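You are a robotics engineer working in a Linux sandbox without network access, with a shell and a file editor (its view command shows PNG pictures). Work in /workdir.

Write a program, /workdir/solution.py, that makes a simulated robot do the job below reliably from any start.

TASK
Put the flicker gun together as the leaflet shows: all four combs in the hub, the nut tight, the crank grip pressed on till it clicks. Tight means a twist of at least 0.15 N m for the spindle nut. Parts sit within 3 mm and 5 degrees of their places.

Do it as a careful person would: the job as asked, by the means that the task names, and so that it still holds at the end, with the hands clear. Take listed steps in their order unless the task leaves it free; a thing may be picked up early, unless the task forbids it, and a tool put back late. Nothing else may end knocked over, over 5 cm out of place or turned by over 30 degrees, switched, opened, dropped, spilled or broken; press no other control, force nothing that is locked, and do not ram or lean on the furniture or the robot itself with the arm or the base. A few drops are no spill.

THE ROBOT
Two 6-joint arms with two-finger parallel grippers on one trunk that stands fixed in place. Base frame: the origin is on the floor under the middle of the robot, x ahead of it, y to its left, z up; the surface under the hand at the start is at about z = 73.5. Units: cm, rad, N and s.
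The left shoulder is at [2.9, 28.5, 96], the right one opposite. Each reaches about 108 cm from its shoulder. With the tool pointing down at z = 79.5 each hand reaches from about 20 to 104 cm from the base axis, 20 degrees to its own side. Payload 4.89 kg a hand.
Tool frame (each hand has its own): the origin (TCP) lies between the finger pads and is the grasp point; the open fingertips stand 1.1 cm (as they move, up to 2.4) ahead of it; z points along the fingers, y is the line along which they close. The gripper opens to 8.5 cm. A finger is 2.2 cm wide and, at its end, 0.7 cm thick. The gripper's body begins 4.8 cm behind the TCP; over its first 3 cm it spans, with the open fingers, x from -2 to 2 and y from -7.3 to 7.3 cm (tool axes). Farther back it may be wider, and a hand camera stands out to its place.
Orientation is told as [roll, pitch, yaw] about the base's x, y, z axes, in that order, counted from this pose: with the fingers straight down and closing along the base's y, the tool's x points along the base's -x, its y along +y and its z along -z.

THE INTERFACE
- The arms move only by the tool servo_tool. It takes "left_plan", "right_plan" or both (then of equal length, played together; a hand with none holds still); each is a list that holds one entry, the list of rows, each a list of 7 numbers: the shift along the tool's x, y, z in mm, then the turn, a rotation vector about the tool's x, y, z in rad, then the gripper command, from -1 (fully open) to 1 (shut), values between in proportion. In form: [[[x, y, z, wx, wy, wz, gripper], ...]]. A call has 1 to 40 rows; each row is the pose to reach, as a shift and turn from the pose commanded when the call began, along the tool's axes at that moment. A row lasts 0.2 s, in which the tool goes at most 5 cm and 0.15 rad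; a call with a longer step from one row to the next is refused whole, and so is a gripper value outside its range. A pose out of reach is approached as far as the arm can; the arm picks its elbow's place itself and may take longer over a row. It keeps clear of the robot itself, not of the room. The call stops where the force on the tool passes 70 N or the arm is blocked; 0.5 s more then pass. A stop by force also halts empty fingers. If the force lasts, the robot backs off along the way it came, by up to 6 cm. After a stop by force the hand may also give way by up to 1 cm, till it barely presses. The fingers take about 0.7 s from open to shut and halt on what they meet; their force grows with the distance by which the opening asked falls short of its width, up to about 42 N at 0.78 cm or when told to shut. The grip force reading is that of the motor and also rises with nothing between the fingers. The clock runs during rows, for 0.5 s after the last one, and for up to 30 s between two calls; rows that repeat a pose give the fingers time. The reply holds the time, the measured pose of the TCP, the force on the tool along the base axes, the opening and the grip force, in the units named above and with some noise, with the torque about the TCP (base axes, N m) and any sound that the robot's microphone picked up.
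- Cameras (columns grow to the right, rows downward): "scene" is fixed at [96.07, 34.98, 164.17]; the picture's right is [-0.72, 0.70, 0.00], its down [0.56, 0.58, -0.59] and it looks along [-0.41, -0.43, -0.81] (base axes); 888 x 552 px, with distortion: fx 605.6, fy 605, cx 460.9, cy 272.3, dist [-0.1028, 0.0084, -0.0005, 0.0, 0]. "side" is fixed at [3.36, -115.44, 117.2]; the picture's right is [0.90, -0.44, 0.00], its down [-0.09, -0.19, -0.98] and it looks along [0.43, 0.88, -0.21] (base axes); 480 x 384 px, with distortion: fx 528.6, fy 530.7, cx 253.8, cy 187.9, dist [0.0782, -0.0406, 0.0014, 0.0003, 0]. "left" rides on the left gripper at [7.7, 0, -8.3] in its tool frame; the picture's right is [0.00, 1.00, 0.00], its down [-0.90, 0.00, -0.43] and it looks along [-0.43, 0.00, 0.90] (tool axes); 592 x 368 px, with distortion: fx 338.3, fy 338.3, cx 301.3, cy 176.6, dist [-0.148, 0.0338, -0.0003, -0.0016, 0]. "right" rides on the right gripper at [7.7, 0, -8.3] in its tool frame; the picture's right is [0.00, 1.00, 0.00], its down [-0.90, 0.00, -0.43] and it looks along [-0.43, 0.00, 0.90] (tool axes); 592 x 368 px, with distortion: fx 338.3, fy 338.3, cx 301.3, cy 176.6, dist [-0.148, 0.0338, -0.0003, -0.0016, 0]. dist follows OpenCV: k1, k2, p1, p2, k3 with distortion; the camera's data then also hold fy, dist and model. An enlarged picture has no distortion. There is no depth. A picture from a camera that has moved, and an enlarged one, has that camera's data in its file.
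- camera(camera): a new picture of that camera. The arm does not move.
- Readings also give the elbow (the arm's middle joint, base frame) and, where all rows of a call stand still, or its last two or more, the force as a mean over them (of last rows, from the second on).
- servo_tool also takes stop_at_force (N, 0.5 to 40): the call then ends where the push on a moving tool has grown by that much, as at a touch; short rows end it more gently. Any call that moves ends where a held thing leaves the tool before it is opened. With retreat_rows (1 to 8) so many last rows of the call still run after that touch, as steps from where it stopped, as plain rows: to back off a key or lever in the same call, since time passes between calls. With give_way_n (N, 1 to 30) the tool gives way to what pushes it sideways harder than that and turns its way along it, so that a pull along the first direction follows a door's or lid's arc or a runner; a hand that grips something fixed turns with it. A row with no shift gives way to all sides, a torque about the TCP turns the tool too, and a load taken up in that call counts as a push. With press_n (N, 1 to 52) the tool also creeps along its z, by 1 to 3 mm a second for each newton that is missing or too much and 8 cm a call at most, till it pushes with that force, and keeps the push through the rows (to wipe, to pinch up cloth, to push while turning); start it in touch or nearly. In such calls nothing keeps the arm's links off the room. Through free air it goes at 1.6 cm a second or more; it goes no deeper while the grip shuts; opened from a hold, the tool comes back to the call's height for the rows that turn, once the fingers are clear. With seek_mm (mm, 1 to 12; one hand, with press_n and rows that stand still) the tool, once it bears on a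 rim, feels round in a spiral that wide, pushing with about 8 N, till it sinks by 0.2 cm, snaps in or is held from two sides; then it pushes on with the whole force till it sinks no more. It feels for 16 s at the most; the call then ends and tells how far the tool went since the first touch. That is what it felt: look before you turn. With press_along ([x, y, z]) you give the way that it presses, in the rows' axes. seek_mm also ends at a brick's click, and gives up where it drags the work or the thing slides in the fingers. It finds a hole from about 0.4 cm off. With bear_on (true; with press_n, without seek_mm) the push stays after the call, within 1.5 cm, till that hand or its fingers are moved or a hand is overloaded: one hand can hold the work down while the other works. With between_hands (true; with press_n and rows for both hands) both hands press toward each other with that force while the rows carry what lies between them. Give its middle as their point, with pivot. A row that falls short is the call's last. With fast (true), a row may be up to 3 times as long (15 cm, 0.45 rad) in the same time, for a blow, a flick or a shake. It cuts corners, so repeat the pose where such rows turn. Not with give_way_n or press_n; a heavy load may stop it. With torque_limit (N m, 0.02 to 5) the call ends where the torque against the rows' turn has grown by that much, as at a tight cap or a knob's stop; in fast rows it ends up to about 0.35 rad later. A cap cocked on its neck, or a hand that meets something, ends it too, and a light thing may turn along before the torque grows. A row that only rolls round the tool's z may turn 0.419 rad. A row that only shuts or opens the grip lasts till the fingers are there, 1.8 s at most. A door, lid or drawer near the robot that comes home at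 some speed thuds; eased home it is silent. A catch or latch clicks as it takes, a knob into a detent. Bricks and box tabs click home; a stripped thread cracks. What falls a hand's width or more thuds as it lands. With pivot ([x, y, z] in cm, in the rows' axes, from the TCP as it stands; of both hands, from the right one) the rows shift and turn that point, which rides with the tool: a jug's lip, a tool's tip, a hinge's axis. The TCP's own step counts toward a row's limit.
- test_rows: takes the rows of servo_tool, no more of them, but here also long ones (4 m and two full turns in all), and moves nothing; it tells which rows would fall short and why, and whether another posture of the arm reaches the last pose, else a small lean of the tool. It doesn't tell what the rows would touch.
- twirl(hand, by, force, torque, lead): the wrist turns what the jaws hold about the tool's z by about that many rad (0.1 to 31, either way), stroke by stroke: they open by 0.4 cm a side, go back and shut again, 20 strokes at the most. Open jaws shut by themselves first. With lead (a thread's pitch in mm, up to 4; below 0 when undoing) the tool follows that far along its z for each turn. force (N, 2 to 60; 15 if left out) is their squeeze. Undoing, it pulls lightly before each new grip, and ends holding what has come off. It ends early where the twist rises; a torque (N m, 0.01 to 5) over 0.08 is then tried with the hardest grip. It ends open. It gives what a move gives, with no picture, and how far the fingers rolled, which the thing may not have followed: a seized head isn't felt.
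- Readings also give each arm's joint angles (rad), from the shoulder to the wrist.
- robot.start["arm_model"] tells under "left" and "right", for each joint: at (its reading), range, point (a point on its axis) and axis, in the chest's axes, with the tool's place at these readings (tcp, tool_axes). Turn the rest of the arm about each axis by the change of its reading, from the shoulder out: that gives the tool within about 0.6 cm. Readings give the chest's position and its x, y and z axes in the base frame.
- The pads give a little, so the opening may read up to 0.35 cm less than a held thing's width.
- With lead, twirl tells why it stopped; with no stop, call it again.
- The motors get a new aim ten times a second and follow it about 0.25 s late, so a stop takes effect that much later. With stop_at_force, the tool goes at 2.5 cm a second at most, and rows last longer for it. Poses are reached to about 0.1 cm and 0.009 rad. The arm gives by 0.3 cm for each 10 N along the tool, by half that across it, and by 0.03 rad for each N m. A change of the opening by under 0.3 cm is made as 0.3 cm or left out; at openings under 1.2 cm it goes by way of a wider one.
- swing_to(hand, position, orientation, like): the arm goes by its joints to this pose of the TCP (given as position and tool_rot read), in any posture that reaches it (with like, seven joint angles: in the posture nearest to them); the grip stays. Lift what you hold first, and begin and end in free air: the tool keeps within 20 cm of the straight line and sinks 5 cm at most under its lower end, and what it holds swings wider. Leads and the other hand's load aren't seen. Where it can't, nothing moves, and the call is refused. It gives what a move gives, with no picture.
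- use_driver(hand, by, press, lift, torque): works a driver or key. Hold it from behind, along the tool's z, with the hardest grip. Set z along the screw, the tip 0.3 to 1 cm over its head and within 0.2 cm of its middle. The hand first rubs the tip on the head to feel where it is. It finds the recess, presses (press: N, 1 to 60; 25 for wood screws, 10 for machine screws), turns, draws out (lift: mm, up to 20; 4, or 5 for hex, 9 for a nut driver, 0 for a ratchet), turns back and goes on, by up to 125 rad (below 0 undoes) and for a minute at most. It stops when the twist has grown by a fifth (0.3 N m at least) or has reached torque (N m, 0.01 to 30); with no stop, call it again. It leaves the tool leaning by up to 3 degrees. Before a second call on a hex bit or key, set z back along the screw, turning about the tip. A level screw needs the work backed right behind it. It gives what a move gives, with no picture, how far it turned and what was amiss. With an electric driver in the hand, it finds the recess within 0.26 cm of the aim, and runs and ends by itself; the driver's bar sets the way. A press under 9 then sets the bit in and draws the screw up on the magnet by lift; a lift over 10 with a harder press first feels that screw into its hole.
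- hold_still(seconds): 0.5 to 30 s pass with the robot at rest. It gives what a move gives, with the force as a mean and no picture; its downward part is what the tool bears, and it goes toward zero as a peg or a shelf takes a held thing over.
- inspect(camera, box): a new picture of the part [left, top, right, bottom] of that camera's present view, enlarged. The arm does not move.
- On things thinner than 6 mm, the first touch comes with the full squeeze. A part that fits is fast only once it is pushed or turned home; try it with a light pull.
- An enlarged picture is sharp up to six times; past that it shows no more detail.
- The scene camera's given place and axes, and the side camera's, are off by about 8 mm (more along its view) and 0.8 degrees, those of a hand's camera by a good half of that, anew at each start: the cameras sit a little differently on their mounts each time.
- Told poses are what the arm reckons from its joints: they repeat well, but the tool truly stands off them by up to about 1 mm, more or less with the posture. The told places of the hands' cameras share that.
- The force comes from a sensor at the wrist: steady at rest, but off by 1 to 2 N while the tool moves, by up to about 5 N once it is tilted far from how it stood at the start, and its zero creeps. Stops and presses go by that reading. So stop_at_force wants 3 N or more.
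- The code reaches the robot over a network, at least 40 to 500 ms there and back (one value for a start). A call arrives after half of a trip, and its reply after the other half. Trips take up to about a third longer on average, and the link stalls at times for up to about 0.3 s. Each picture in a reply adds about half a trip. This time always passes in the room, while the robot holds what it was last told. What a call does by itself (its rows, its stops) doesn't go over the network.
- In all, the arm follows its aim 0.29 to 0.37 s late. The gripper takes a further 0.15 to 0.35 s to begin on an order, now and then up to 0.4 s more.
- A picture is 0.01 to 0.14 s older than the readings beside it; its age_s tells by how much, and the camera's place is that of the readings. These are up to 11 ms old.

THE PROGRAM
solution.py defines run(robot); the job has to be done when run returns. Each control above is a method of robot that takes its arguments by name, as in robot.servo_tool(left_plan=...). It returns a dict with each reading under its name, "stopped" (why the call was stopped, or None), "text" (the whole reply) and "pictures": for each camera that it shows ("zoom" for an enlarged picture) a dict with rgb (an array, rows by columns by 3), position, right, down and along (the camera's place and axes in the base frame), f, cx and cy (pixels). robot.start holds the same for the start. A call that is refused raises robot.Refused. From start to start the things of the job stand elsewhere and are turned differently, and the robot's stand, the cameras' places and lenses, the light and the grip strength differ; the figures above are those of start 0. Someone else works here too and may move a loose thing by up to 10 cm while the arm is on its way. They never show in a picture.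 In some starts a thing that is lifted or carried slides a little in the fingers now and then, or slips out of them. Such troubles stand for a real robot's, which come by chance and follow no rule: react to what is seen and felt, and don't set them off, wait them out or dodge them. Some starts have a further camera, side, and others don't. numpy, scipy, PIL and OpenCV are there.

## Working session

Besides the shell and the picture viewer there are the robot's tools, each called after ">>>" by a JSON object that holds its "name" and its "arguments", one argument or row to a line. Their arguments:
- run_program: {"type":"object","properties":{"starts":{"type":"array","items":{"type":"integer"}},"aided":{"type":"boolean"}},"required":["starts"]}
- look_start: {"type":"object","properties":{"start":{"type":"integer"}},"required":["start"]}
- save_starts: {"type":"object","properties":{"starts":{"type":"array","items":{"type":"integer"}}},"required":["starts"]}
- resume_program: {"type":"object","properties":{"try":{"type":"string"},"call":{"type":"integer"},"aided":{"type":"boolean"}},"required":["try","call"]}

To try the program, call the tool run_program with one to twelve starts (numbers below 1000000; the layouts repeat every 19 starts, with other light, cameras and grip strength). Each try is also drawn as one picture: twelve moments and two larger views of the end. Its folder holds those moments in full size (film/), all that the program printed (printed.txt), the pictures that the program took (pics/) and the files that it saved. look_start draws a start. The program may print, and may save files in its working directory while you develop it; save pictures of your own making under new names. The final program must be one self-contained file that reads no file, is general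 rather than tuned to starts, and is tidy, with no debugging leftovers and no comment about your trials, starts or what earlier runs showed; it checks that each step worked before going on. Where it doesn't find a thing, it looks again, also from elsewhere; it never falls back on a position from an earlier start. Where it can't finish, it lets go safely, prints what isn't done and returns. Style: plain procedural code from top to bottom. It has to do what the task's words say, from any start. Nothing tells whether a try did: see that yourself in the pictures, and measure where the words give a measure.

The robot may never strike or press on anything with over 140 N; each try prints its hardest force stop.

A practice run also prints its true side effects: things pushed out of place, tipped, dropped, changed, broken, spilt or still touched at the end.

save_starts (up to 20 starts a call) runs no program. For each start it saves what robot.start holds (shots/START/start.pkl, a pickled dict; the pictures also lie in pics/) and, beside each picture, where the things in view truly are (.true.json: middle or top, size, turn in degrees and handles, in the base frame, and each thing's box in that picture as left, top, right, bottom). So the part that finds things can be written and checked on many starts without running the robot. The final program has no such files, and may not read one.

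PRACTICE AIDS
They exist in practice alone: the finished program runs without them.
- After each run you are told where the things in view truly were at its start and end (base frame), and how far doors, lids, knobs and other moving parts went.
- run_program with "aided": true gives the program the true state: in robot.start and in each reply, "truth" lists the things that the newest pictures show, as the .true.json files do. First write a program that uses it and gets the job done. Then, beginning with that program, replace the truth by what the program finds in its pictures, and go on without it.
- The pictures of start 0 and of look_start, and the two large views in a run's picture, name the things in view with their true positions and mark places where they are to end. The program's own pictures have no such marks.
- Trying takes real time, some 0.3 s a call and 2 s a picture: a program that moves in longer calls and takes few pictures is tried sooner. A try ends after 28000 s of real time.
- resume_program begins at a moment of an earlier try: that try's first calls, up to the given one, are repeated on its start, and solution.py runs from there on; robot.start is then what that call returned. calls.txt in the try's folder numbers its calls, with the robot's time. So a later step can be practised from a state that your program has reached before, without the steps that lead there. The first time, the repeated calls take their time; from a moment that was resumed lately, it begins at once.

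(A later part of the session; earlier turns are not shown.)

```bash
cd /workdir; cat dev/p5_see.py
```

```text
# ---------------------------------------------------------------- finding things

# The order of the leaflet.
STEPS = ["hub", "comb", "comb", "comb", "comb", "roller", "cover", "crank", "nut", "grip"]
# Heights above its seat at which a part first meets something on its way down.
ENTRIES = {"hub": (13.2, 12.0), "comb": (8.4,), "roller": (9.7,), "cover": (4.6, 3.4, 1.1), "crank": (2.9, 1.7),
           "nut": (1.1,), "grip": (1.2,)}
# What sets each part off from the table and the board: weights of log red, green and blue, the least width
# with which it shows, and the height of its middle. The parts are looked for in this order.
LOOKS = {"cover": ((-1, 0.4, 1), 14, 1), "hub": ((-1, 2, -1), 5, 4), "grip": ((1, -2, 1), 3, 2),
         "roller": ((1.5, -0.5, -1), 2, 3), "nut": ((-0.6, 1.9, -1), 2, 1.5), "comb": ((-1, 0, 1), 2.5, 3.5),
         "crank": ((-1, 0, 1), 2.5, 1.5)}
# The support from close by above which a part is taken to be seen, loose and on the gun.
SURE = {"cover": 0.72, "hub": 0.55, "grip": 0.55, "roller": 0.62, "nut": 0.55, "comb": 0.47, "crank": 0.5}
SURE_ON_GUN = {"cover": 0.74, "hub": 0.45, "grip": 0.5, "roller": 0.5, "nut": 0.55, "comb": 0.42, "crank": 0.38}
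# The ways in which each part can rest, upright first, as turns about its x and y.
RESTS = {"hub": [(0, 0), (0, PI / 2)], "comb": [(0, 0.044), (PI / 2, 0.075), (0, -PI / 2)],
         "roller": [(0, 0), (0, PI / 2)], "cover": [(0, 0)], "crank": [(0, 0)],
         "nut": [(0, 0), (0, 0.75), (0, PI / 2), (0, PI)], "grip": [(0, 0), (0, 1.5), (0, PI)]}
# The ways in which a part can lean on something.
LEANS = {"comb": [(PI / 2, -1.15), (PI / 2, -0.6), (PI / 2, 1.1), (0.7, 0), (-0.7, 0)], "roller": [(0, 0.8)]}


def next_name():
    return STEPS[len(state["fitted"])]


def fitted(name):
    return [part["pose"] for part in state["fitted"] if part["name"] == name]


def seats_for(name):
    """Every pose in the drum's frame that the next part of this name may take in the gun."""
    quarters = [turn(0, 0, k * PI / 2) for k in range(4)]
    spins = [turn(0, 0, k * PI / 12) for k in range(24)]
    if name == "hub":
        return [shift(0, 0, 0.3) @ quarter for quarter in quarters]
    if name == "comb":
        slots = [fitted("hub")[0] @ quarter @ shift(SLOT_RADIUS, 0, 0) for quarter in quarters]
        return [slot for slot in slots if all(norm(slot[:3, 3] - comb[:3, 3]) > 1 for comb in fitted("comb"))]
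    if name == "roller":
        return [shift(*ROLLER_PIN, 0.3) @ spin for spin in spins]
    if name == "cover":
        return [shift(0, 0, 8.9)]
    if name == "crank":
        return [shift(0, 0, 10.6)]
    if name == "nut":
        return [shift(0, 0, 12.4) @ spin for spin in spins]
    return [fitted("crank")[0] @ shift(*CRANK_PIN, 1.0) @ spin for spin in spins]


def distinct_seats(name):
    """The seats that a picture can tell apart."""
    return seats_for(name)[:4 if name == "comb" else 1]


def hub_twist():
    """How far the hub stands turned within its play on the spindle."""
    return wrap(heading(fitted("hub")[0]), PI / 2)


def gun_model():
    return joined(MODELS["drum"], *[moved(MODELS[part["name"]], part["pose"]) for part in state["fitted"]])


def match_gun(guesses, views, span, leeway, keep):
    """The drum's pose and its support, be the next part on the gun or not."""
    name = next_name()
    models = [gun_model(), joined(gun_model(), moved(MODELS[name], seats_for(name)[0]))]
    return max((match(model, guesses, views, span, leeway, keep) for model in models), key=lambda found: found[1])


def resting(name, rest, place, yaw):
    """The pose of a part that rests on the table or the board with its middle over this place."""
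    pose = (shift(*place[:2], 0) @ turn(0, 0, yaw) @ turn(0, rest[1], 0) @ turn(rest[0], 0, 0)
            @ shift(*-middle(MODELS[name])))
    points = points_of(name, pose)
    return shift(0, 0, (floor_under(points) - points[:, 2]).max()) @ pose


def resting_guesses(name, place):
    guesses = []
    for rest in RESTS[name] + LEANS.get(name, []):
        count = {"hub": 6, "roller": 1, "nut": 1, "grip": 1}.get(name, 24) if rest[1] in (0, PI) else 24
        guesses += [resting(name, rest, place, k * PI / 12) for k in range(count)]
    return guesses


def scan():
    """Wide views that cover the table, from other places at each survey."""
    sway, views = (0, 1, -1, 0.5, -0.5)[state["surveys"] % 5], []
    state["surveys"] += 1
    columns, middle_y = [(40, 0.2), (63, 0.35), (86, 0.6)], state["board"][1, 3] if "drum" in state else 0
    for hand, y, stations in (("right", -47, columns), ("right", -2, columns[::-1]), ("left", 42, columns)):
        use(hand)
        set_opening(hand, FULL_OPENING)
        for x, slant in stations:
            point = np.array([x - 3 * abs(sway), middle_y + y + 6 * sway, TABLE + 2])
            travel(hand, viewpoint(point + [7, 0, 0], 46, 0.25 * sway, slant))
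            views.append(look(hand, point + box(-14, 14, -29, 29, 0, 0)))
    return views


def tone_of(view, weights):
    return np.log(cv2.GaussianBlur(view["rgb"].astype(np.float32), (0, 0), 1.2) + 6) @ np.float32(weights)


def find_board(views):
    """The board lies where a rectangle of its size is greyer inside than outside."""
    grid, total = np.mgrid[20:125:0.5, -85:85:0.5, TABLE + 1:TABLE + 2][..., 0].transpose(1, 2, 0), 0
    for view in views:
        pixels, tone = project(view, grid).astype(np.float32), tone_of(view, (-1, 0, 1))
        total += cv2.remap(np.dstack([tone, np.ones_like(tone)]), pixels[..., 0], pixels[..., 1], cv2.INTER_LINEAR)
    tone, found = total[..., 0] / (total[..., 1] + 1e-3), []
    for yaw in np.arange(-0.3, 0.31, 0.03):
        around = apply(turn(0, 0, -yaw), np.mgrid[-35:35.1:0.5, -55:55.1:0.5, 0:1][..., 0].transpose(1, 2, 0))
        outside = (np.abs(around[..., :2]) - BOARD_OUTLINE[2]).max(-1)
        inner, outer = np.abs(outside + 1.5) < 1.2, np.abs(outside - 1.5) < 1.2
        contrast = cv2.filter2D(tone, -1, inner / inner.sum() - outer / outer.sum())
        found.append((contrast.max(), shift(*grid.reshape(-1, 3)[contrast.argmax()]) @ turn(0, 0, yaw)))
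    contrast, board = max(found, key=lambda entry: entry[0])
    if contrast < 0.08:
        raise Trouble("the work board isn't seen")
    return board


def find_gun(views):
    """Look for the gun round the place where it was last seen, at first round the middle of the board."""
    last = state.get("drum", state["board"])
    views = [view for view in views if (np.abs(project(view, last[:3, 3]) / view["size"] - 0.5) < 0.55).all()]
    guesses = [last @ turn(0, 0, yaw) for yaw in np.linspace(-0.6, 0.6, 13)]
    drum, quality = match_gun(guesses, views, (11, 11, 0), LEVEL * [1, 1, 1, 1, 1, 0.1], 4)
    if quality < 0.25:
        raise Trouble("the drum isn't seen")
    state["drum"] = drum


def views_of(hand, points, margin, slants, things):
    """Pictures of the points from a viewpoint at each of these slants."""
    use(hand)
    set_opening(hand, FULL_OPENING)
    views = []
    for tool in viewpoints(hand, points, 26, slants, things):
        travel(hand, tool)
        views.append(look(hand, points, margin))
    return views


def views_of_gun(hand, slants):
    """Pictures of the gun's top that also show the seats of the next part."""
    name = next_name()
    gun, seats = gun_model()["edges"][::5, :3], np.vstack([points_of(name, seat) for seat in distinct_seats(name)])
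    gun, seats = gun[gun[:, 2] > 8], seats[seats[:, 2] > 8.3]
    points = apply(state["drum"], np.vstack([gun, np.resize(seats, (max(len(gun), len(seats)), 3))]))
    views = views_of(hand, points, 2.2, slants, other_things())
    if not views:
        raise Trouble(f"the {hand} camera can't be brought to look at the gun")
    return views


def remounted(view, mount):
    return {**view, "camera": view["tool"] @ mount}


def fit_mount(views, drum, mount):
    """The drum's pose and the camera's mount that explain all the views; a roll of the camera doesn't show in them."""
    model, views = MODELS["drum"], [remounted(view, mount) for view in views]
    stiffness = 1 / np.r_[LEVEL, FREE * [1, 1, 1e-5, 1, 1, 1]] ** 2
    seen = [match(model, [drum], [view], (2.5, 2.5, 0), np.array([0.01, 0.01, 0.1, 1, 1, 1]))[0] for view in views]
    for reach in (3, 3, 3, 3, 2):
        rows, offsets, weights = [], [], []
        for view, own in zip(views, seen):
            points, slopes, found, weight = edge_equations(model, own, view, reach)
            camera = view["tool"] @ mount
            change = view["camera"] @ inv(camera) @ drum @ inv(own)
            offsets.append(found - (slopes * (apply(change, points) - points)).sum(1))
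            rows.append(np.c_[np.cross(points - drum[:3, 3], slopes), slopes,
                              -np.cross(points - camera[:3, 3], slopes) @ camera[:3, :3], -slopes @ camera[:3, :3]])
            weights.append(weight)
        rows, offsets, weights = np.vstack(rows), np.concatenate(offsets), np.concatenate(weights)
        step = robust_solution(rows, offsets, weights, max(reach, np.abs(offsets).mean() * 5), stiffness, np.zeros(12))
        drum = nudged(drum, step[:6], drum[:3, 3])
        mount = mount @ shift(*step[9:]) @ turn(*step[6:9])
    return drum, mount


def calibrate(hand):
    """Find how the camera sits on the hand, and the drum's pose, from views all round the drum."""
    views = views_of_gun(hand, (0.75, 0.3, 0.3, 0.15))
    drum, mount = fit_mount(views, *fit_mount(views, state["drum"], state[hand]["mount"]))
    if min(support(MODELS["drum"], drum, remounted(view, mount)) for view in views) < 0.4:
        raise Trouble(f"the {hand} camera's views of the drum don't agree")
    state[hand].update(mount=mount, calibrated=True)
    state.update(drum=drum, looked_with=hand)


def inspect_gun(hand):
    """Measure afresh, as this hand sees them, the drum's pose and how the parts sit in their play; gives the views."""
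    views = views_of_gun(hand, (0.35, 0.6))
    guesses = [state["drum"] @ turn(0, 0, yaw) for yaw in (0, -0.1, 0.1)]
    drum, quality = match_gun(guesses, views, (1.5, 1.5, 0), LEVEL, 2)
    if quality < 0.35:
        raise Trouble("the drum isn't where it was seen")
    state.update(drum=drum, looked_with=hand)
    for index, part in enumerate(state["fitted"]):
        others = gun_parts()
        del others[index + 1]
        pose, quality = measure_part(part["name"], part["pose"], views, others)
        if quality > SURE[part["name"]]:
            part["pose"] = seated(pose, part["pose"])
    return views


def seated(pose, seat):
    """The measured pose, made level and put at the seat's height."""
    return shift(pose[0, 3], pose[1, 3], seat[2, 3]) @ turn(0, 0, heading(pose))


def measure_part(name, seat, views, others, highest=0.0):
    """The pose in the drum's frame of a part on its seat or up to highest above it, and its support in the views."""
    sunk = [{**other, "pose": shift(0, 0, -0.15) @ other["pose"]} for other in others]
    model, views = COMB_RIM if name == "comb" else MODELS[name], [behind(view, sunk) for view in views]
    views = [view for view in views if visible_edges(model, state["drum"] @ seat, view)[3].sum() > 100] or views
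    guesses = [shift(0, 0, height) @ seat for height in np.arange(0, highest + 0.1, 0.3)]
    guesses += [turn(0, 0, twist) @ seat for twist in (-0.12, -0.06, 0.06, 0.12) if name in ("hub", "comb")]
    leeway, found = np.array([0.02, 0.02, 0.05, 0.05, 0.05, 0.05]), []
    for guess in guesses:
        pose = refine(model, state["drum"] @ guess, views, leeway)
        found.append((inv(state["drum"]) @ pose, mean_support(model, pose, views) - 0.05 * (guess[2, 3] > seat[2, 3])))
    return max(found, key=lambda entry: entry[1])


def find_on_gun(name, views):
    """If the part shows on or above a seat, note it as a loose thing with that seat, and give it."""
    found = [(*measure_part(name, seat, views, gun_parts(), ENTRIES[name][0]), seat) for seat in distinct_seats(name)]
    pose, quality, seat = max(found, key=lambda entry: entry[1])
    if quality < SURE_ON_GUN[name]:
        return None
    state["loose"].append({"name": name, "pose": state["drum"] @ pose, "seat": seat})
    return state["loose"][-1]


def silhouette(view, points):
    """A mask of the picture that is set inside the points' outline."""
    mask = np.zeros(view["rgb"].shape[:2], np.uint8)
    in_front = apply(inv(view["camera"]), points)[:, 2] > 1
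    if in_front.any():
        cv2.fillConvexPoly(mask, cv2.convexHull(project(view, points[in_front]).astype(np.int32)), 1)
    return mask


def unexplored(view):
    """Masks of the board's and of the table's top in the picture, less the fingers and the things that are known."""
    covered = [apply(view["tool"], piece * [1.4, 1, 1] + [0, 0, 0.5]) for piece in gripper_corners(FULL_OPENING)[:6]]
    covered += [apply(state["board"], box(*bounds, 0, height)) for *bounds, height in FITTINGS]
    for thing in other_things():
        points = points_of(thing["name"], thing["pose"])
        covered.append(np.vstack([points, at_height(points[:, :2], TABLE + 0.5)]))
    free = cv2.dilate(np.max([silhouette(view, points) for points in covered], 0), np.ones((7, 7))) == 0
    board, table = (silhouette(view, apply(state["board"], top.reshape(3, -1).T)) > 0
                    for top in (np.mgrid[-18:19:3, -45:46:3, 0:1], np.mgrid[-44:23:3, -75:76:3, -0.9:0]))
    return free & board, free & table & ~board


def blobs(view, contrast, size):
    """The strength and the middle pixel of the five clearest patches of about this size."""
    response, found = cv2.GaussianBlur(np.maximum(contrast, -0.05), (0, 0), 0.3 * size), []
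    while len(found) < 5 and response.max() > 0.03:
        labels = cv2.connectedComponents(np.uint8(response > 0.5 * response.max()))[1]
        blob = labels == labels.flat[response.argmax()]
        found.append((response.max(), np.argwhere(blob).mean(0)[::-1]))
        response[cv2.dilate(np.uint8(blob), np.ones((int(size) + 5,) * 2)) > 0] = 0
    return found


def sightings(name, views):
    """Places where something of the part's colour and size shows, the likeliest first."""
    (weights, width, height), found, places = LOOKS[name], [], []
    for hand in SIDE:
        own = [(view, tone_of(view, weights), unexplored(view)) for view in views if view["hand"] == hand]
        grounds = [np.median(np.concatenate([tone[masks[k]] for _, tone, masks in own] + [[0]])) for k in (0, 1)]
        for view, tone, masks in own:
            contrast = sum(mask * (tone - np.float32(ground)) for mask, ground in zip(masks, grounds))
            if name != "cover":
                contrast -= cv2.medianBlur(np.uint8(np.clip(128 + 100 * contrast, 0, 255)), 121) / np.float32(100) - 1.28
            size = width * view["f"] * -view["camera"][2, 2] / (view["camera"][2, 3] - TABLE)
            found += [(strength, point_at(view, pixel, TABLE + height)) for strength, pixel in blobs(view, contrast, size)]
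    for _, place in sorted(found, key=lambda entry: -entry[0]):
        if all(norm(place - other) > 3 for other in places):
            places.append(place)
    return places


def search(name, guesses, views, span):
    """Match the guesses, then try tipped and spun versions of the best one for as long as that helps."""
    model = MODELS[name]
    pose, quality = match(model, guesses, views, (span, span, 1.0))
    twists = [(0.2, 0, 0), (-0.2, 0, 0), (0, 0.2, 0), (0, -0.2, 0), (0, 0, 0)]
    twists += [(0, 0, k * PI / 12) for k in range(1, 6) if name == "hub"]
    for _ in range(3):
        guesses = [pose @ turned_about(middle(model), *twist) for twist in twists]
        other, better = match(model, guesses, views, (0.6, 0.6, 0.6), keep=len(twists))
        gain = better - quality
        if gain > 0:
            pose, quality = other, better
        if gain < 0.02:
            break
    return pose, quality


def close_views(hand, thing, margin):
    others = other_things(thing)
    views = views_of(hand, points_of(thing["name"], thing["pose"]), margin, (0.6, 0.5), others)
    return [behind(view, others + [{"name": "board", "pose": state["board"]}]) for view in views]


def examine(name, guesses, span):
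    """Look from close by, and note the part as a loose thing if it is within span of one of the guesses."""
    thing = {"name": name, "pose": guesses[0]}
    views = close_views(nearer_hand(centre_of(thing)), thing, span + 1)
    thing["pose"], quality = search(name, guesses, views, span)
    points = points_of(name, thing["pose"])
    apart = all(norm(centre_of(thing) - centre_of(other)) > 2.5 for other in other_things())
    if quality > SURE[name] and apart and -0.7 < (points[:, 2] - floor_under(points)).min() < 2.5:
        state["loose"].append(thing)


def missing(name):
    return STEPS.count(name) - sum(thing["name"] == name for thing in other_things())


def find_loose(name, views):
    """Look for the parts of this name that aren't known: combs in their holders first, then wherever the colour shows."""
    for x, y in HOLDERS:
        if name == "comb" and missing(name):
            examine(name, [state["board"] @ shift(x, y, 0) @ turn(0, 0, -PI / 2) @ turn(0, RESTS[name][0][1], 0)], 1.0)
    if missing(name):
        for place in sightings(name, views)[:4 + missing(name)]:
            if missing(name):
                examine(name, resting_guesses(name, place), 4.0)


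def survey(name):
    """Find the gun and all the parts that are still to go on; the next of them, of this name, may be on it already."""
    views = scan()
    state["loose"] = []
    if "drum" not in state:
        state["board"] = find_board(views)
    find_gun(views)
    for hand in SIDE:
        if not state[hand]["calibrated"]:
            calibrate(hand)
    find_on_gun(name, inspect_gun(state["looked_with"]))
    views = [remounted(view, state[view["hand"]]["mount"]) for view in views]
    state["board"][2, 3] = state["drum"][2, 3]
    state["board"] = match(MODELS["board"], [state["board"]], views, (0, 0, 0), LEVEL * [1, 1, 0.3, 1, 1, 0.003])[0]
    for part in LOOKS:
        find_loose(part, views)
```

```bash
cd /workdir; cat dev/p6_job.py
```

```text
# ---------------------------------------------------------------- taking and fitting parts

# A part that stops within this height of its seat has passed everything that it could catch on.
HOME = {"hub": 3.0, "comb": 3.0, "roller": 3.0, "cover": 0.55, "crank": 1.0, "nut": 0.9, "grip": 0.7}
# How far a comb moves sideways before it takes the hub along, and the angle by which the hub may stand turned.
SLOT_PLAY, MAX_TWIST = 0.08, 0.055
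ATTEMPTS = 12


def check_width(hand):
    held, width = state[hand]["held"], reading(hand, "width")
    if abs(width - held["width"]) > min(0.4, 0.6 * held["width"]):
        raise Trouble(f"the fingers read {width} cm, so they don't hold the {held['name']} properly")


def take(thing, choice):
    """Look at the thing with the chosen hand and shut the fingers on it."""
    name, hand, kind, grasp = thing["name"], choice["hand"], choice["kind"], choice["grasp"]
    model, (width, opening) = MODELS[name], WIDTHS[kind]
    views = close_views(hand, thing, 1.5)
    pose, quality = match(model, [choice["pose"]], views, (0.6, 0.6, 0.3), FREE * [0.3, 0.3, 0.3, 1, 1, 1])
    if quality < SURE[name] - 0.1:
        raise Trouble(f"the {name} is no longer where it was seen")
    set_opening(hand, opening)
    travel(hand, shift(0, 0, 5) @ pose @ grasp)
    view = behind(look(hand, points_of(name, pose), 0.8), other_things(thing))
    if match(model, [pose], [view], (0, 0, 0), TIGHT)[1] < 0.35:
        raise Trouble(f"the {name} is no longer where it was seen")
    pose = refine(model, pose, views + [view], FREE, (6, 4, 3))
    goal = pose @ grasp
    if not move(hand, shift(0, 0, 2.4) @ goal, 1.0, stop_at_force=8):
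        settle(hand, shift(0, 0, 2.4) @ goal, within=0.06)
    depth = tool_pose(hand)[2, 3] - goal[2, 3]
    touched = lower(hand, depth + 0.3 * (kind == "spine"), (depth,), 5)
    if touched and tool_pose(hand)[2, 3] - goal[2, 3] > 0.35:
        state["blocked"] += list(fingertips(goal, opening).T)
        rise(hand, 4)
        raise Trouble(f"a finger met something beside the {name}")
    if touched and kind != "spine":
        rise(hand, 0.1)
    set_opening(hand, 0)
    in_hand = inv(tool_pose(hand)) @ pose
    off_middle = apply(in_hand @ grasp, [0, 0, 1.5])[1]
    in_hand = shift(0, -off_middle, 0) @ in_hand
    state[hand]["held"] = {"name": name, "kind": kind, "width": width, "as taken": in_hand, "pose": in_hand}
    forget(thing)
    check_width(hand)


def held_pose(hand):
    return tool_pose(hand) @ state[hand]["held"]["pose"]


def lift(hand):
    state[hand]["held"]["from"] = held_pose(hand)
    if rise(hand, 2.5, 0.4, stop_at_force=15):
        del state[hand]["held"]["from"]
        raise Trouble(f"the {state[hand]['held']['name']} doesn't come free")
    check_width(hand)


def release(hand):
    set_opening(hand, max(reading(hand, "width"), state[hand]["held"]["width"]) + 1.1)
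    state[hand]["held"] = None
    start = tool_pose(hand)
    backed_off = [start @ shift(0, 0, -distance) for distance in (0.3, 0.8, 1.5)]
    follow(hand, backed_off + [shift(0, 0, height) @ backed_off[-1] for height in (1, 2, 3)])


def spun_in_hand(model, pose, views, spin):
    """The pose in the pinch's frame, corrected across the pads and, if it can spin there, about the part's axis."""
    leeway, steps = np.array([0.002, 0.002, spin, 0.005, 0.03, 0.005]), range(-6, 7) if spin > 0.01 else [0]
    guesses = [shift(0, y, 0) @ pose @ turn(0, 0, 0.04 * k) for y in (-0.1, 0, 0.1) for k in steps]
    return max((refine(model, guess, views, leeway, (5, 3)) for guess in guesses),
               key=lambda spun: mean_support(model, spun, views) - 2 * heading(inv(pose) @ spun) ** 2)


def seen_in_hand(held, views):
    """The held part's pose in the tool frame, allowing that it has slid or swung between the pads; and its support."""
    model, kind, axis = MODELS[held["name"]], held["kind"], held["as taken"][:3, 2]
    across = unit(np.cross([0, 1, 0], axis))
    pinch = frame([0, 0, fingertip(held["width"]) - 1], np.c_[across, np.cross(axis, across), axis])
    views = [{**view, "camera": inv(view["tool"] @ pinch) @ view["camera"],
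              "blockers": moved_hulls(view["blockers"], inv(view["tool"] @ pinch))} for view in views]
    spin, swing = 0.1 if kind in ("hub", "spine", "cover", "crank") else 0.002, 0.02 if kind == "nut" else 0.05
    taken = inv(pinch) @ held["as taken"]
    pose = spun_in_hand(model, taken, views, spin)
    model, found = {"comb": SPINE_ENDS, "spine": COMB_RIM}.get(kind, model), []
    for slide in np.arange(-0.2, 2.5, 0.2):
        leeway = np.array([0.005, swing, spin, 0.1 if kind == "spine" else 0.007 + 0.03 * abs(slide), 0.02, 0.2])
        for angle in np.linspace(-0.21, 0.21, 15):
            slid = refine(model, shift(0, 0, -slide) @ turn(0, angle, 0) @ pose, views, leeway, (5, 3), np.zeros(3))
            score = mean_support(model, slid, views) - 0.03 * abs(slide) - (0.1 * angle / swing) ** 2
            found.append((score + (0.5 * mean_support(SPINE_FOOT, slid, views) if kind == "comb" else 0), slid, leeway))
    _, pose, leeway = max(found, key=lambda entry: entry[0])
    pose = refine(model, pose, views, leeway, (3, 3), np.zeros(3))
    quality = mean_support(model, pose, views)
    if kind != "comb":
        leeway = np.array([0.005, swing, spin, 0.1, 0.1, 0.2])
        other, better = match(model, [pose, taken], views, (0.6, 0.2, 0.9), leeway)
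        if better > quality + 0.03:
            pose, quality = other, better
    return pinch @ pose, quality


def carry(hand, goal):
    """Bring the held part over the goal and see, against two backgrounds, how it sits in the hand."""
    held, views = state[hand]["held"], []
    height = ceiling() - points_of(held["name"], goal)[:, 2].min()
    shown = box(-0.4, 0.4, -0.4, 0.4, -0.8, 8.4) if held["name"] == "comb" else MODELS[held["name"]]["edges"][::5, :3]
    for offset in ((-1.5, 1.5 * SIDE[hand], height), (0, 0, height)):
        travel(hand, shift(*offset) @ goal @ inv(held["pose"]))
        check_width(hand)
        views.append(look(hand, apply(held_pose(hand), shown), 0.8))
    pose, quality = seen_in_hand(held, views)
    if quality > 0.25:
        held["pose"] = pose


def check_seat(hand, seat):
    """Look at the seat past the held part, and correct the drum's pose by what shows there."""
    model, name = gun_model(), state[hand]["held"]["name"]
    view = look(hand, apply(state["drum"] @ seat, [0, 0, ENTRIES[name][-1]]), 4.0)
    view = behind(view, [{"name": name, "pose": view["tool"] @ state[hand]["held"]["pose"]}])
    if visible_edges(model, state["drum"], view)[3].sum() > 200:
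        leeway = np.array([1e-5, 1e-5, 0.002, 0.1, 0.1, 0.003])
        drum, quality = match(model, [state["drum"]], [view], (0.3, 0.3, 0), leeway)
        if quality < 0.3:
            raise Trouble("the gun is no longer where it was seen")
        state["drum"] = drum


def sink(hand, goal, entries, home):
    """Lower the held part until it is home or sinks no more, and give its height over the goal."""
    while True:
        before = held_pose(hand)[2, 3] - goal[2, 3]
        if not lower(hand, before + 2.0, [before - entry for entry in (*entries, 0)], 6):
            raise Trouble(f"the {state[hand]['held']['name']} meets nothing where it should come to rest")
        height = held_pose(hand)[2, 3] - goal[2, 3]
        if height < min(home, 1.0) or before - height < 0.12:
            return height


def insert(hand, goal, entries, home, tries):
    """Slide the held part down to the goal; where it catches, lift it and try a little aside. Says if it got there."""
    in_hand, height = state[hand]["held"]["pose"], entries[0] + 0.6
    rings = [(0, 0)] + [(0.085 * ring, k * PI / (3 * ring)) for ring in (1, 2) for k in range(6 * ring)]
    if move(hand, shift(0, 0, height) @ goal @ inv(in_hand), 0.5, stop_at_force=8):
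        return False
    for count, (radius, angle) in enumerate(rings[:tries]):
        aim = shift(radius * np.cos(angle), radius * np.sin(angle), height) @ goal @ turn(0, 0, 0.03 * (0, 1, -1)[count % 3])
        settle(hand, aim @ inv(in_hand), in_hand[:3, 3])
        height = sink(hand, goal, entries, home)
        if height < home:
            return True
        height += 0.3
        rise(hand, 0.3)
    return False


def set_down(hand, goal):
    """Stand or lay the held part at this pose, and let go once it is borne."""
    carry(hand, goal)
    if not insert(hand, goal, (1.8, 0.3) if state[hand]["held"]["width"] < 0.5 else (0.3,), 0.8, 7):
        lower(hand, 20, (0.3,), 4)
    release(hand)


def put_on(hand, seat):
    """Carry the held part over its seat, given in the drum's frame, and slide it on."""
    name = state[hand]["held"]["name"]
    for tries in (7, 7, 19):
        carry(hand, state["drum"] @ seat)
        check_seat(hand, seat)
        if insert(hand, state["drum"] @ seat, ENTRIES[name], HOME[name], tries):
            return
        if rise(hand, max(ceiling() - held_pose(hand)[2, 3], 0), 0.5, stop_at_force=12):
            del state[hand]["held"]["from"]
            break
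    raise Trouble(f"the {name} catches on its way to its seat")


def square_up(hand):
    """Turn the hub back to the middle of its play by the comb that is held in it, and leave the comb straight."""
    comb, in_hand = held_pose(hand), state[hand]["held"]["pose"]
    straight = comb @ turn(0, 0, -wrap(heading(inv(state["drum"]) @ comb), PI / 2))
    aside = apply(inv(straight), state["drum"][:3, 3])[1]
    for past in (-np.sign(hub_twist()) * SLOT_PLAY, 0):
        settle(hand, straight @ shift(0, aside + past, 0) @ inv(in_hand), in_hand[:3, 3])


def screw_on(hand):
    state[hand]["grip"] = None
    for _ in range(5):
        stopped = call("twirl", hand=hand, by=12, force=20, lead=1.0, torque=0.25)["stopped"]
        if stopped:
            break
    if "torque" not in str(stopped):
        raise Trouble(f"the nut doesn't come tight: {stopped or 'it turns on and on'}")
    state["tight"] = True


def press_on(hand):
    for force in (15, 30, 42, 52):
        if not state["clicked"]:
            follow(hand, [tool_pose(hand)] * 8, press_n=force, press_along=(-tool_pose(hand)[2, :3]).tolist())
    if not state["clicked"]:
        raise Trouble("the grip doesn't click on")


def choose(thing):
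    """How to take the part and where to: to a seat if a grasp allows that, otherwise to a better resting place."""
    name = thing["name"]
    seats = [state["drum"] @ seat for seat in ([thing["seat"]] if "seat" in thing else seats_for(name))]
    choice = plan_either_end(thing, seats, ENTRIES[name][0] + 0.5, name == "nut")
    if choice:
        return {**choice, "seat": inv(state["drum"]) @ choice["goal"]}
    place = free_place()
    for rest in [] if "seat" in thing else RESTS[name]:
        choice = plan_either_end(thing, [resting(name, rest, place, k * PI / 12) for k in range(24)], 5)
        if choice:
            return choice
    raise Trouble(f"no grasp on the {name} is within reach")


def place_part(thing):
    """Take the part to its seat, by way of a resting place if need be, and make it fast."""
    name = thing["name"]
    for _ in range(3):
        choice = choose(thing)
        hand = choice["hand"]
        if state["looked_with"] != hand:
            inspect_gun(hand)
        take(thing, choice)
        if "seat" in choice:
            break
        lift(hand)
        set_down(hand, choice["goal"])
        thing = {"name": name, "pose": choice["goal"]}
        state["loose"].append(thing)
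    else:
        raise Trouble(f"no grasp on the {name} lets it be put on")
    if "seat" not in thing or sink(hand, state["drum"] @ choice["seat"], ENTRIES[name], HOME[name]) > HOME[name]:
        state.update(clicked=False, tight=False)
        lift(hand)
        put_on(hand, choice["seat"])
        del state[hand]["held"]["from"]
    if name == "comb" and abs(hub_twist()) > 0.7 * MAX_TWIST:
        square_up(hand)
    if name == "nut":
        screw_on(hand)
    if name == "grip":
        press_on(hand)
    release(hand)


def is_done(thing):
    """Whether the part is seen to be down on its seat, and was made fast if it has to be."""
    if "seat" not in thing:
        return False
    off = inv(state["drum"] @ thing["seat"]) @ thing["pose"]
    fast = {"nut": state["tight"], "grip": state["clicked"]}.get(thing["name"], True)
    return fast and abs(off[2, 3]) < 0.25 and tilt_of(off) < 0.12


def install(name):
    """Put the next part of this name on the gun, and see that it is on."""
    things = [thing for thing in state["loose"] if thing["name"] == name]
    if not things:
        raise Trouble(f"the {name} isn't seen")
    thing = max(things, key=lambda thing: ("seat" in thing, thing["pose"][0, 3]))
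    for _ in range(3):
        if is_done(thing) and (name != "comb" or abs(hub_twist()) < MAX_TWIST):
            break
        place_part(thing)
        thing = find_on_gun(name, inspect_gun(state["looked_with"]))
        if thing is None:
            raise Trouble(f"the {name} isn't seen on the gun")
    if not is_done(thing):
        raise Trouble(f"the {name} isn't seen to be down on its seat")
    forget(thing)
    state["fitted"].append({"name": name, "pose": seated(inv(state["drum"]) @ thing["pose"], thing["seat"])})


def let_go(hand):
    """Empty the hand: what it has lifted goes back to where it came from, or else down on what is beneath it."""
    held = state[hand]["held"]
    if not held:
        return
    call("hold_still", seconds=1.0)
    if state[hand]["grip"] == 1 and reading(hand, "width") > 0.08:
        if "from" in held:
            set_down(hand, held.pop("from"))
            return
        lower(hand, reading(hand, "position")[2] - TABLE, (0,), 4)
    release(hand)


def assemble(name):
    """Install the part; after any trouble, empty the hands, look at everything afresh and try again."""
    state["blocked"] = []
    for attempt in range(ATTEMPTS):
        try:
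            if attempt or not state["fitted"]:
                for hand in SIDE:
                    let_go(hand)
                survey(name)
            install(name)
            return True
        except Trouble as trouble:
            print(f"While fitting the {name}: {trouble}.")
    return False


def withdraw(hand):
    for _ in range(3):
        try:
            let_go(hand)
            park(hand)
            return
        except Trouble as trouble:
            print(f"While clearing the {hand} hand: {trouble}.")


def begin(robot):
    state.clear()
    state.update(robot=robot, reply=robot.start, loose=[], fitted=[], surveys=0, clicked=False, tight=False)
    for hand in SIDE:
        lens = robot.camera(camera=hand)["pictures"][hand]
        axes = Rotation.from_matrix(np.transpose([lens["right"], lens["down"], lens["along"]])).as_matrix()
        state[hand] = {"grip": -1.0, "held": None, "lens": lens, "shoulder": np.array([6.0, 42.0 * SIDE[hand], 96.0]),
                       "mount": inv(tool_pose(hand)) @ frame(lens["position"], axes), "calibrated": False}


def run(robot):
    begin(robot)
    for name in STEPS:
        if not assemble(name):
            break
    for hand in SIDE:
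        withdraw(hand)
    left_over = STEPS[len(state["fitted"]):]
    print("Not fitted: " + ", ".join(left_over) + "." if left_over else "The flicker gun is put together.")
```

```bash
cd /workdir; cat tmp/why.py; cat dev/t9.py; cat dev/dbg.py
```

```text
exec(open('/workdir/dev/off.py').read())
def loadstate(f):
    state.clear(); state.update(pickle.load(open(f,'rb')))
    state['reply'] = {h+'_position': [40, 53*SIDE[h], 108] for h in SIDE}; state['reply'].update({h+'_tool_rot': [0,0,0] for h in SIDE})
def why(thing):
    name = thing['name']; print(name, fmt(thing['pose']), centre_of(thing).round(1)); cloud = obstacles(other_things(thing))
    poses = [thing['pose']] + ([thing["pose"] @ turned_about([0, 0, middle(MODELS[name])[2]], PI, 0, 0)] if name in ('hub','comb','roller') else [])
    for pose in poses:
        kind, grasps, costs = grasps_on({'name': name, 'pose': pose}); picks = pose @ grasps; width, opening = WIDTHS[kind]
        for hand in SIDE:
            ok = np.isfinite(strain(hand, shift(0,0,2) @ picks)) & (np.abs(picks[:,2,1]) < 0.72)
            free = [i for i in np.nonzero(ok)[0] if np.isfinite(crowding(hand, picks[i], (width, opening), cloud))]
            floor = [ (apply(picks[i], np.vstack(gripper_corners(opening)+gripper_corners(width)))[:,2].min() - TABLE) for i in np.nonzero(ok)[0]]
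            print('  ', kind, hand, len(grasps), 'reachable', ok.sum(), 'free', len(free), 'best floor gap %.2f' % max(floor, default=-9))
if __name__ == '__main__':
    loadstate(sys.argv[1])
    for t in state['loose']:
        if t['name'] == sys.argv[2]: why(t)

ATTEMPTS = 4
DROP = {}
PLAN = [(0, 5), (1, 4), (2, 1), (3, 6), (4, 3), (5, 4), (6, 6), (7, 3), (7, 7), (8, 4), (9, 3), (9, 8)]
@wrapped
def w_begin(inner, robot):
    inner(robot)
    import os, re
    p = robot.start['left_position']; DROP['seed'] = int(abs(p[0]) * 100 + abs(p[1]) * 1000)
    hub = [t for t in true_things() if t['name'] == 'side cover'][0]['centre']
    DROP['step'], DROP['d'] = TABLE_OF[min(TABLE_OF, key=lambda k: norm(np.array(k) - hub[:2]))]
    log('DROP PLAN', DROP)
COVERS = [(66, 26), (70, 22), (71, 45), (68, 28), (86, 36), (82, 32), (76, 38), (84, 26), (79, 47), (76, 29), (69, 30), (78, 33)]
TABLE_OF = dict(zip(COVERS, PLAN))
@wrapped
def w_carry(inner, hand, goal):
    held = state[hand]['held']
    if len(state['fitted']) == DROP['step'] and not DROP.get('done') and norm((goal - state['drum'])[:2, 3]) < 8:
        DROP['done'] = True
        height = ceiling() - points_of(held["name"], goal)[:, 2].min()
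        way = unit((held['from'] - goal)[:3, 3] * [1, 1, 0]) * DROP['d']
        travel(hand, shift(way[0], way[1], height) @ goal @ inv(held["pose"]))
        set_opening(hand, 8.5); call('hold_still', seconds=2.0)
        log('DROPPED', held['name'], 'drum', fmt(state['drum']), tr(held['name'], state['drum'][:3, 3] + [0, 0, 6]))
        raise Trouble('test drop')
    return inner(hand, goal)
@wrapped
def w_assemble(inner, name):
    return len(state['fitted']) <= DROP['step'] and inner(name)


import pickle, time, json, sys, traceback
DBG = {'n': 0, 't0': time.time(), 'tag': 'x', 'calls': 0}
NAMES = {'slotted hub':'hub','spring comb':'comb','flick roller':'roller','side cover':'cover','crank':'crank','spindle nut':'nut','crank grip':'grip','gun drum':'drum','flicker gun work board':'board'}
def fmt(T):
    return '[%.2f %.2f %.2f] lean %.1f %.1f head %.1f' % (*T[:3, 3], *np.degrees(lean_of(T[:3, 2]))[:2], np.degrees(heading(T)))
def log(*a):
    with open('log.txt', 'a') as f: print('[%.0f|%.0f|c%d]' % (state['reply']['t'], time.time()-DBG['t0'], DBG['calls']), *a, file=f)
def true_things(reply=None):
    t = (reply or state['reply']).get('truth') or []
    return t['things'] if isinstance(t, dict) else t
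def tr(name, near=None):
    ts = [(t['centre'], t['yaw'], t['tilt']) for t in true_things() if NAMES.get(t['name']) == name]
    return ts if near is None else sorted(ts, key=lambda t: norm(np.array(t[0]) - near))[:1]
def wrapped(f):
    name = f.__name__[2:]; inner = globals()[name]
    globals()[name] = lambda *a, **k: f(inner, *a, **k)
class Spy:
    def __init__(self, robot): self.robot = robot; self.Refused = robot.Refused; self.start = robot.start
    def __getattr__(self, control):
        def f(**k):
            DBG['calls'] += 1; r = getattr(self.robot, control)(**k)
            extra = [l for l in r['text'].split('\n') if not l.startswith(('left', 'right', 'chest', 't:'))]
            if control not in ('inspect', 'camera') and extra and not (len(extra) == 1 and 'changed by as much' in extra[0]): log('   >', control, [l[:200] for l in extra], k.get('press_n', ''))
            return r
        return f
_init = Trouble.__init__
def _trouble(self, text): _init(self, text); log('TROUBLE', text, '<', '<'.join(f.name for f in traceback.extract_stack()[-2:-12:-1] if not f.name.startswith(('w_', '<'))))
Trouble.__init__ = _trouble
def callers(): return [f.name for f in traceback.extract_stack()[::-1] if not f.name.startswith(('w_', '<', 'callers'))]
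@wrapped
def w_look(inner, hand, *a, **k):
    v = inner(hand, *a, **k); DBG['n'] += 1
    caller = [c for c in callers() if c not in ('views_of', 'views_of_gun', 'close_views')][0]
    v['id'] = 'v%03d_%s_%s' % (DBG['n'], DBG['tag'], caller)
    keep = {k: x for k, x in v.items() if k not in ('gx', 'gy', 'maps')}
    keep.update(truth=true_things(), mount=state[hand]['mount'], held=state[hand]['held'], drum=state.get('drum'), board=state.get('board'), fitted=state['fitted'], loose=state['loose'], width=float(reading(hand, 'width')))
    pickle.dump(keep, open(v['id'] + '.pkl', 'wb'))
    return v
def draw(model, pose, views, suffix=''):
    for v in views:
        im = np.ascontiguousarray(v['rgb'][:, :, ::-1])
        for x, y in visible_edges(model, pose, v)[1]: cv2.circle(im, (int(x*16), int(y*16)), 11, (0, 255, 0), -1, cv2.LINE_AA, 4)
        cv2.imwrite(v['id'] + suffix + '.jpg', im)
@wrapped
def w_match(inner, model, guesses, views, *a, **k):
    pose, q = inner(model, guesses, views, *a, **k); cs = callers(); caller = cs[cs[0] == 'match_gun']
    if views and caller in ('check_seat', 'take', 'inspect_gun', 'find_gun', 'survey'):
        log('  ', caller, next((n for n, m in MODELS.items() if m is model), 'gun'), 'q %.2f' % q, 'change', fmt(inv(guesses[len(guesses)//2 if caller == 'find_gun' else 0]) @ pose), views[-1]['id'][:4])
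        draw(model, pose, views)
    return pose, q
@wrapped
def w_search(inner, name, guesses, views, span):
    pose, q = inner(name, guesses, views, span); c = apply(pose, middle(MODELS[name])); draw(MODELS[name], pose, views)
    log('   search', name, 'q %.2f' % q, 'at', apply(guesses[0], middle(MODELS[name])).round(1), 'centre', c.round(2), 'tilt %.0f' % np.degrees(tilt_of(pose)), 'true', tr(name, c), views[-1]['id'][:4] if views else None); return pose, q
@wrapped
def w_choose(inner, thing):
    t = time.process_time(); r = inner(thing)
    def d(T): return 'tilt %.0f str %.1f roll %.2f' % (np.degrees(np.arccos(min(1, -T[2,2]))), wrist(r['hand'], T[:3,3], T[:3,2])[0], wrist_roll(r['hand'], T))
    log('   plan', 'direct' if 'seat' in r else 'RELAY ' + fmt(r['goal']), r['hand'], r['kind'], 'cost %.1f' % r['cost'], 'grasp', fmt(r['grasp'] @ DOWN), '| pick', d(r['pose'] @ r['grasp']), '| put', d(r['goal'] @ r['grasp']), 'cpu %.1f' % (time.process_time()-t)); return r
@wrapped
def w_lower(inner, hand, depth, slow, force):
    r = inner(hand, depth, slow, force); held = state[hand]['held']
    where = fmt(held_pose(hand) @ inv(DBG['goal']) @ shift(*DBG['goal'][:3, 3]) - shift(*DBG['goal'][:3, 3]) + np.eye(4)) if held and 'goal' in DBG else reading(hand, 'position')
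    log('   lower', bool(r), where, 'F', reading(hand, 'ft_force'), 'w', reading(hand, 'width')); return r
@wrapped
def w_sink(inner, hand, goal, *a, **k):
    DBG['goal'] = goal; return inner(hand, goal, *a, **k)
@wrapped
def w_seen_in_hand(inner, held, views):
    t = time.process_time(); pose, q = inner(held, views); model = MODELS[held['name']]; c = apply(views[-1]['tool'] @ pose, middle(model))
    for v in views: draw(model, v['tool'] @ pose, [v])
    log('   hold q %.2f' % q, fmt(inv(held['pose']) @ pose), 'w', reading(views[0]['hand'], 'width'), 'believed', c.round(2), tr(held['name'], c), views[-1]['id'][:4], 'cpu %.0f' % (time.process_time()-t)); return pose, q
@wrapped
def w_measure_part(inner, name, seat, views, others, *a):
    pose, q = inner(name, seat, views, others, *a)
    if a and (q > 0.3 or name != 'comb'): draw(MODELS[name], state['drum'] @ pose, [behind(v, others) for v in views], '_part')
    if (a and (q > 0.3 or name != 'comb')) or (not a and name == 'hub'): log('   measured' if a else '     again', name, 'q %.2f' % q, fmt(inv(seat) @ pose), tr(name, apply(state['drum'] @ pose, middle(MODELS[name]))) if a else '')
    return pose, q
@wrapped
def w_square_up(inner, hand):
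    log('> square_up  ', 'twist %.1f' % np.degrees(hub_twist()))
    inner(hand)
@wrapped
def w_calibrate(inner, hand):
    inner(hand); m = inv(CAMERA) @ state[hand]['mount']; log('calibrated', hand, m[:3,3].round(2), np.degrees(rotvec(m)).round(2), 'drum', fmt(state['drum']), tr('drum'))
@wrapped
def w_survey(inner, name):
    DBG['tag'] = 'survey'; inner(name); DBG['tag'] = name; save_state()
    log('surveyed', 'board', fmt(state['board']), 'missing', [n for n in LOOKS if missing(n)])
@wrapped
def w_assemble(inner, name):
    DBG['tag'] = name; save_state(); log('==', name); return inner(name)
def save_state():
    keep = {k: v for k, v in state.items() if k not in ('robot', 'reply')}
    pickle.dump(keep, open('state_c%d.pkl' % DBG['calls'], 'wb'))
@wrapped
def w_run(inner, robot):
    try: inner(Spy(robot))
    except Exception: log('CRASH', traceback.format_exc()); print(traceback.format_exc()[-500:])
    log('end', len(state['fitted']))
```

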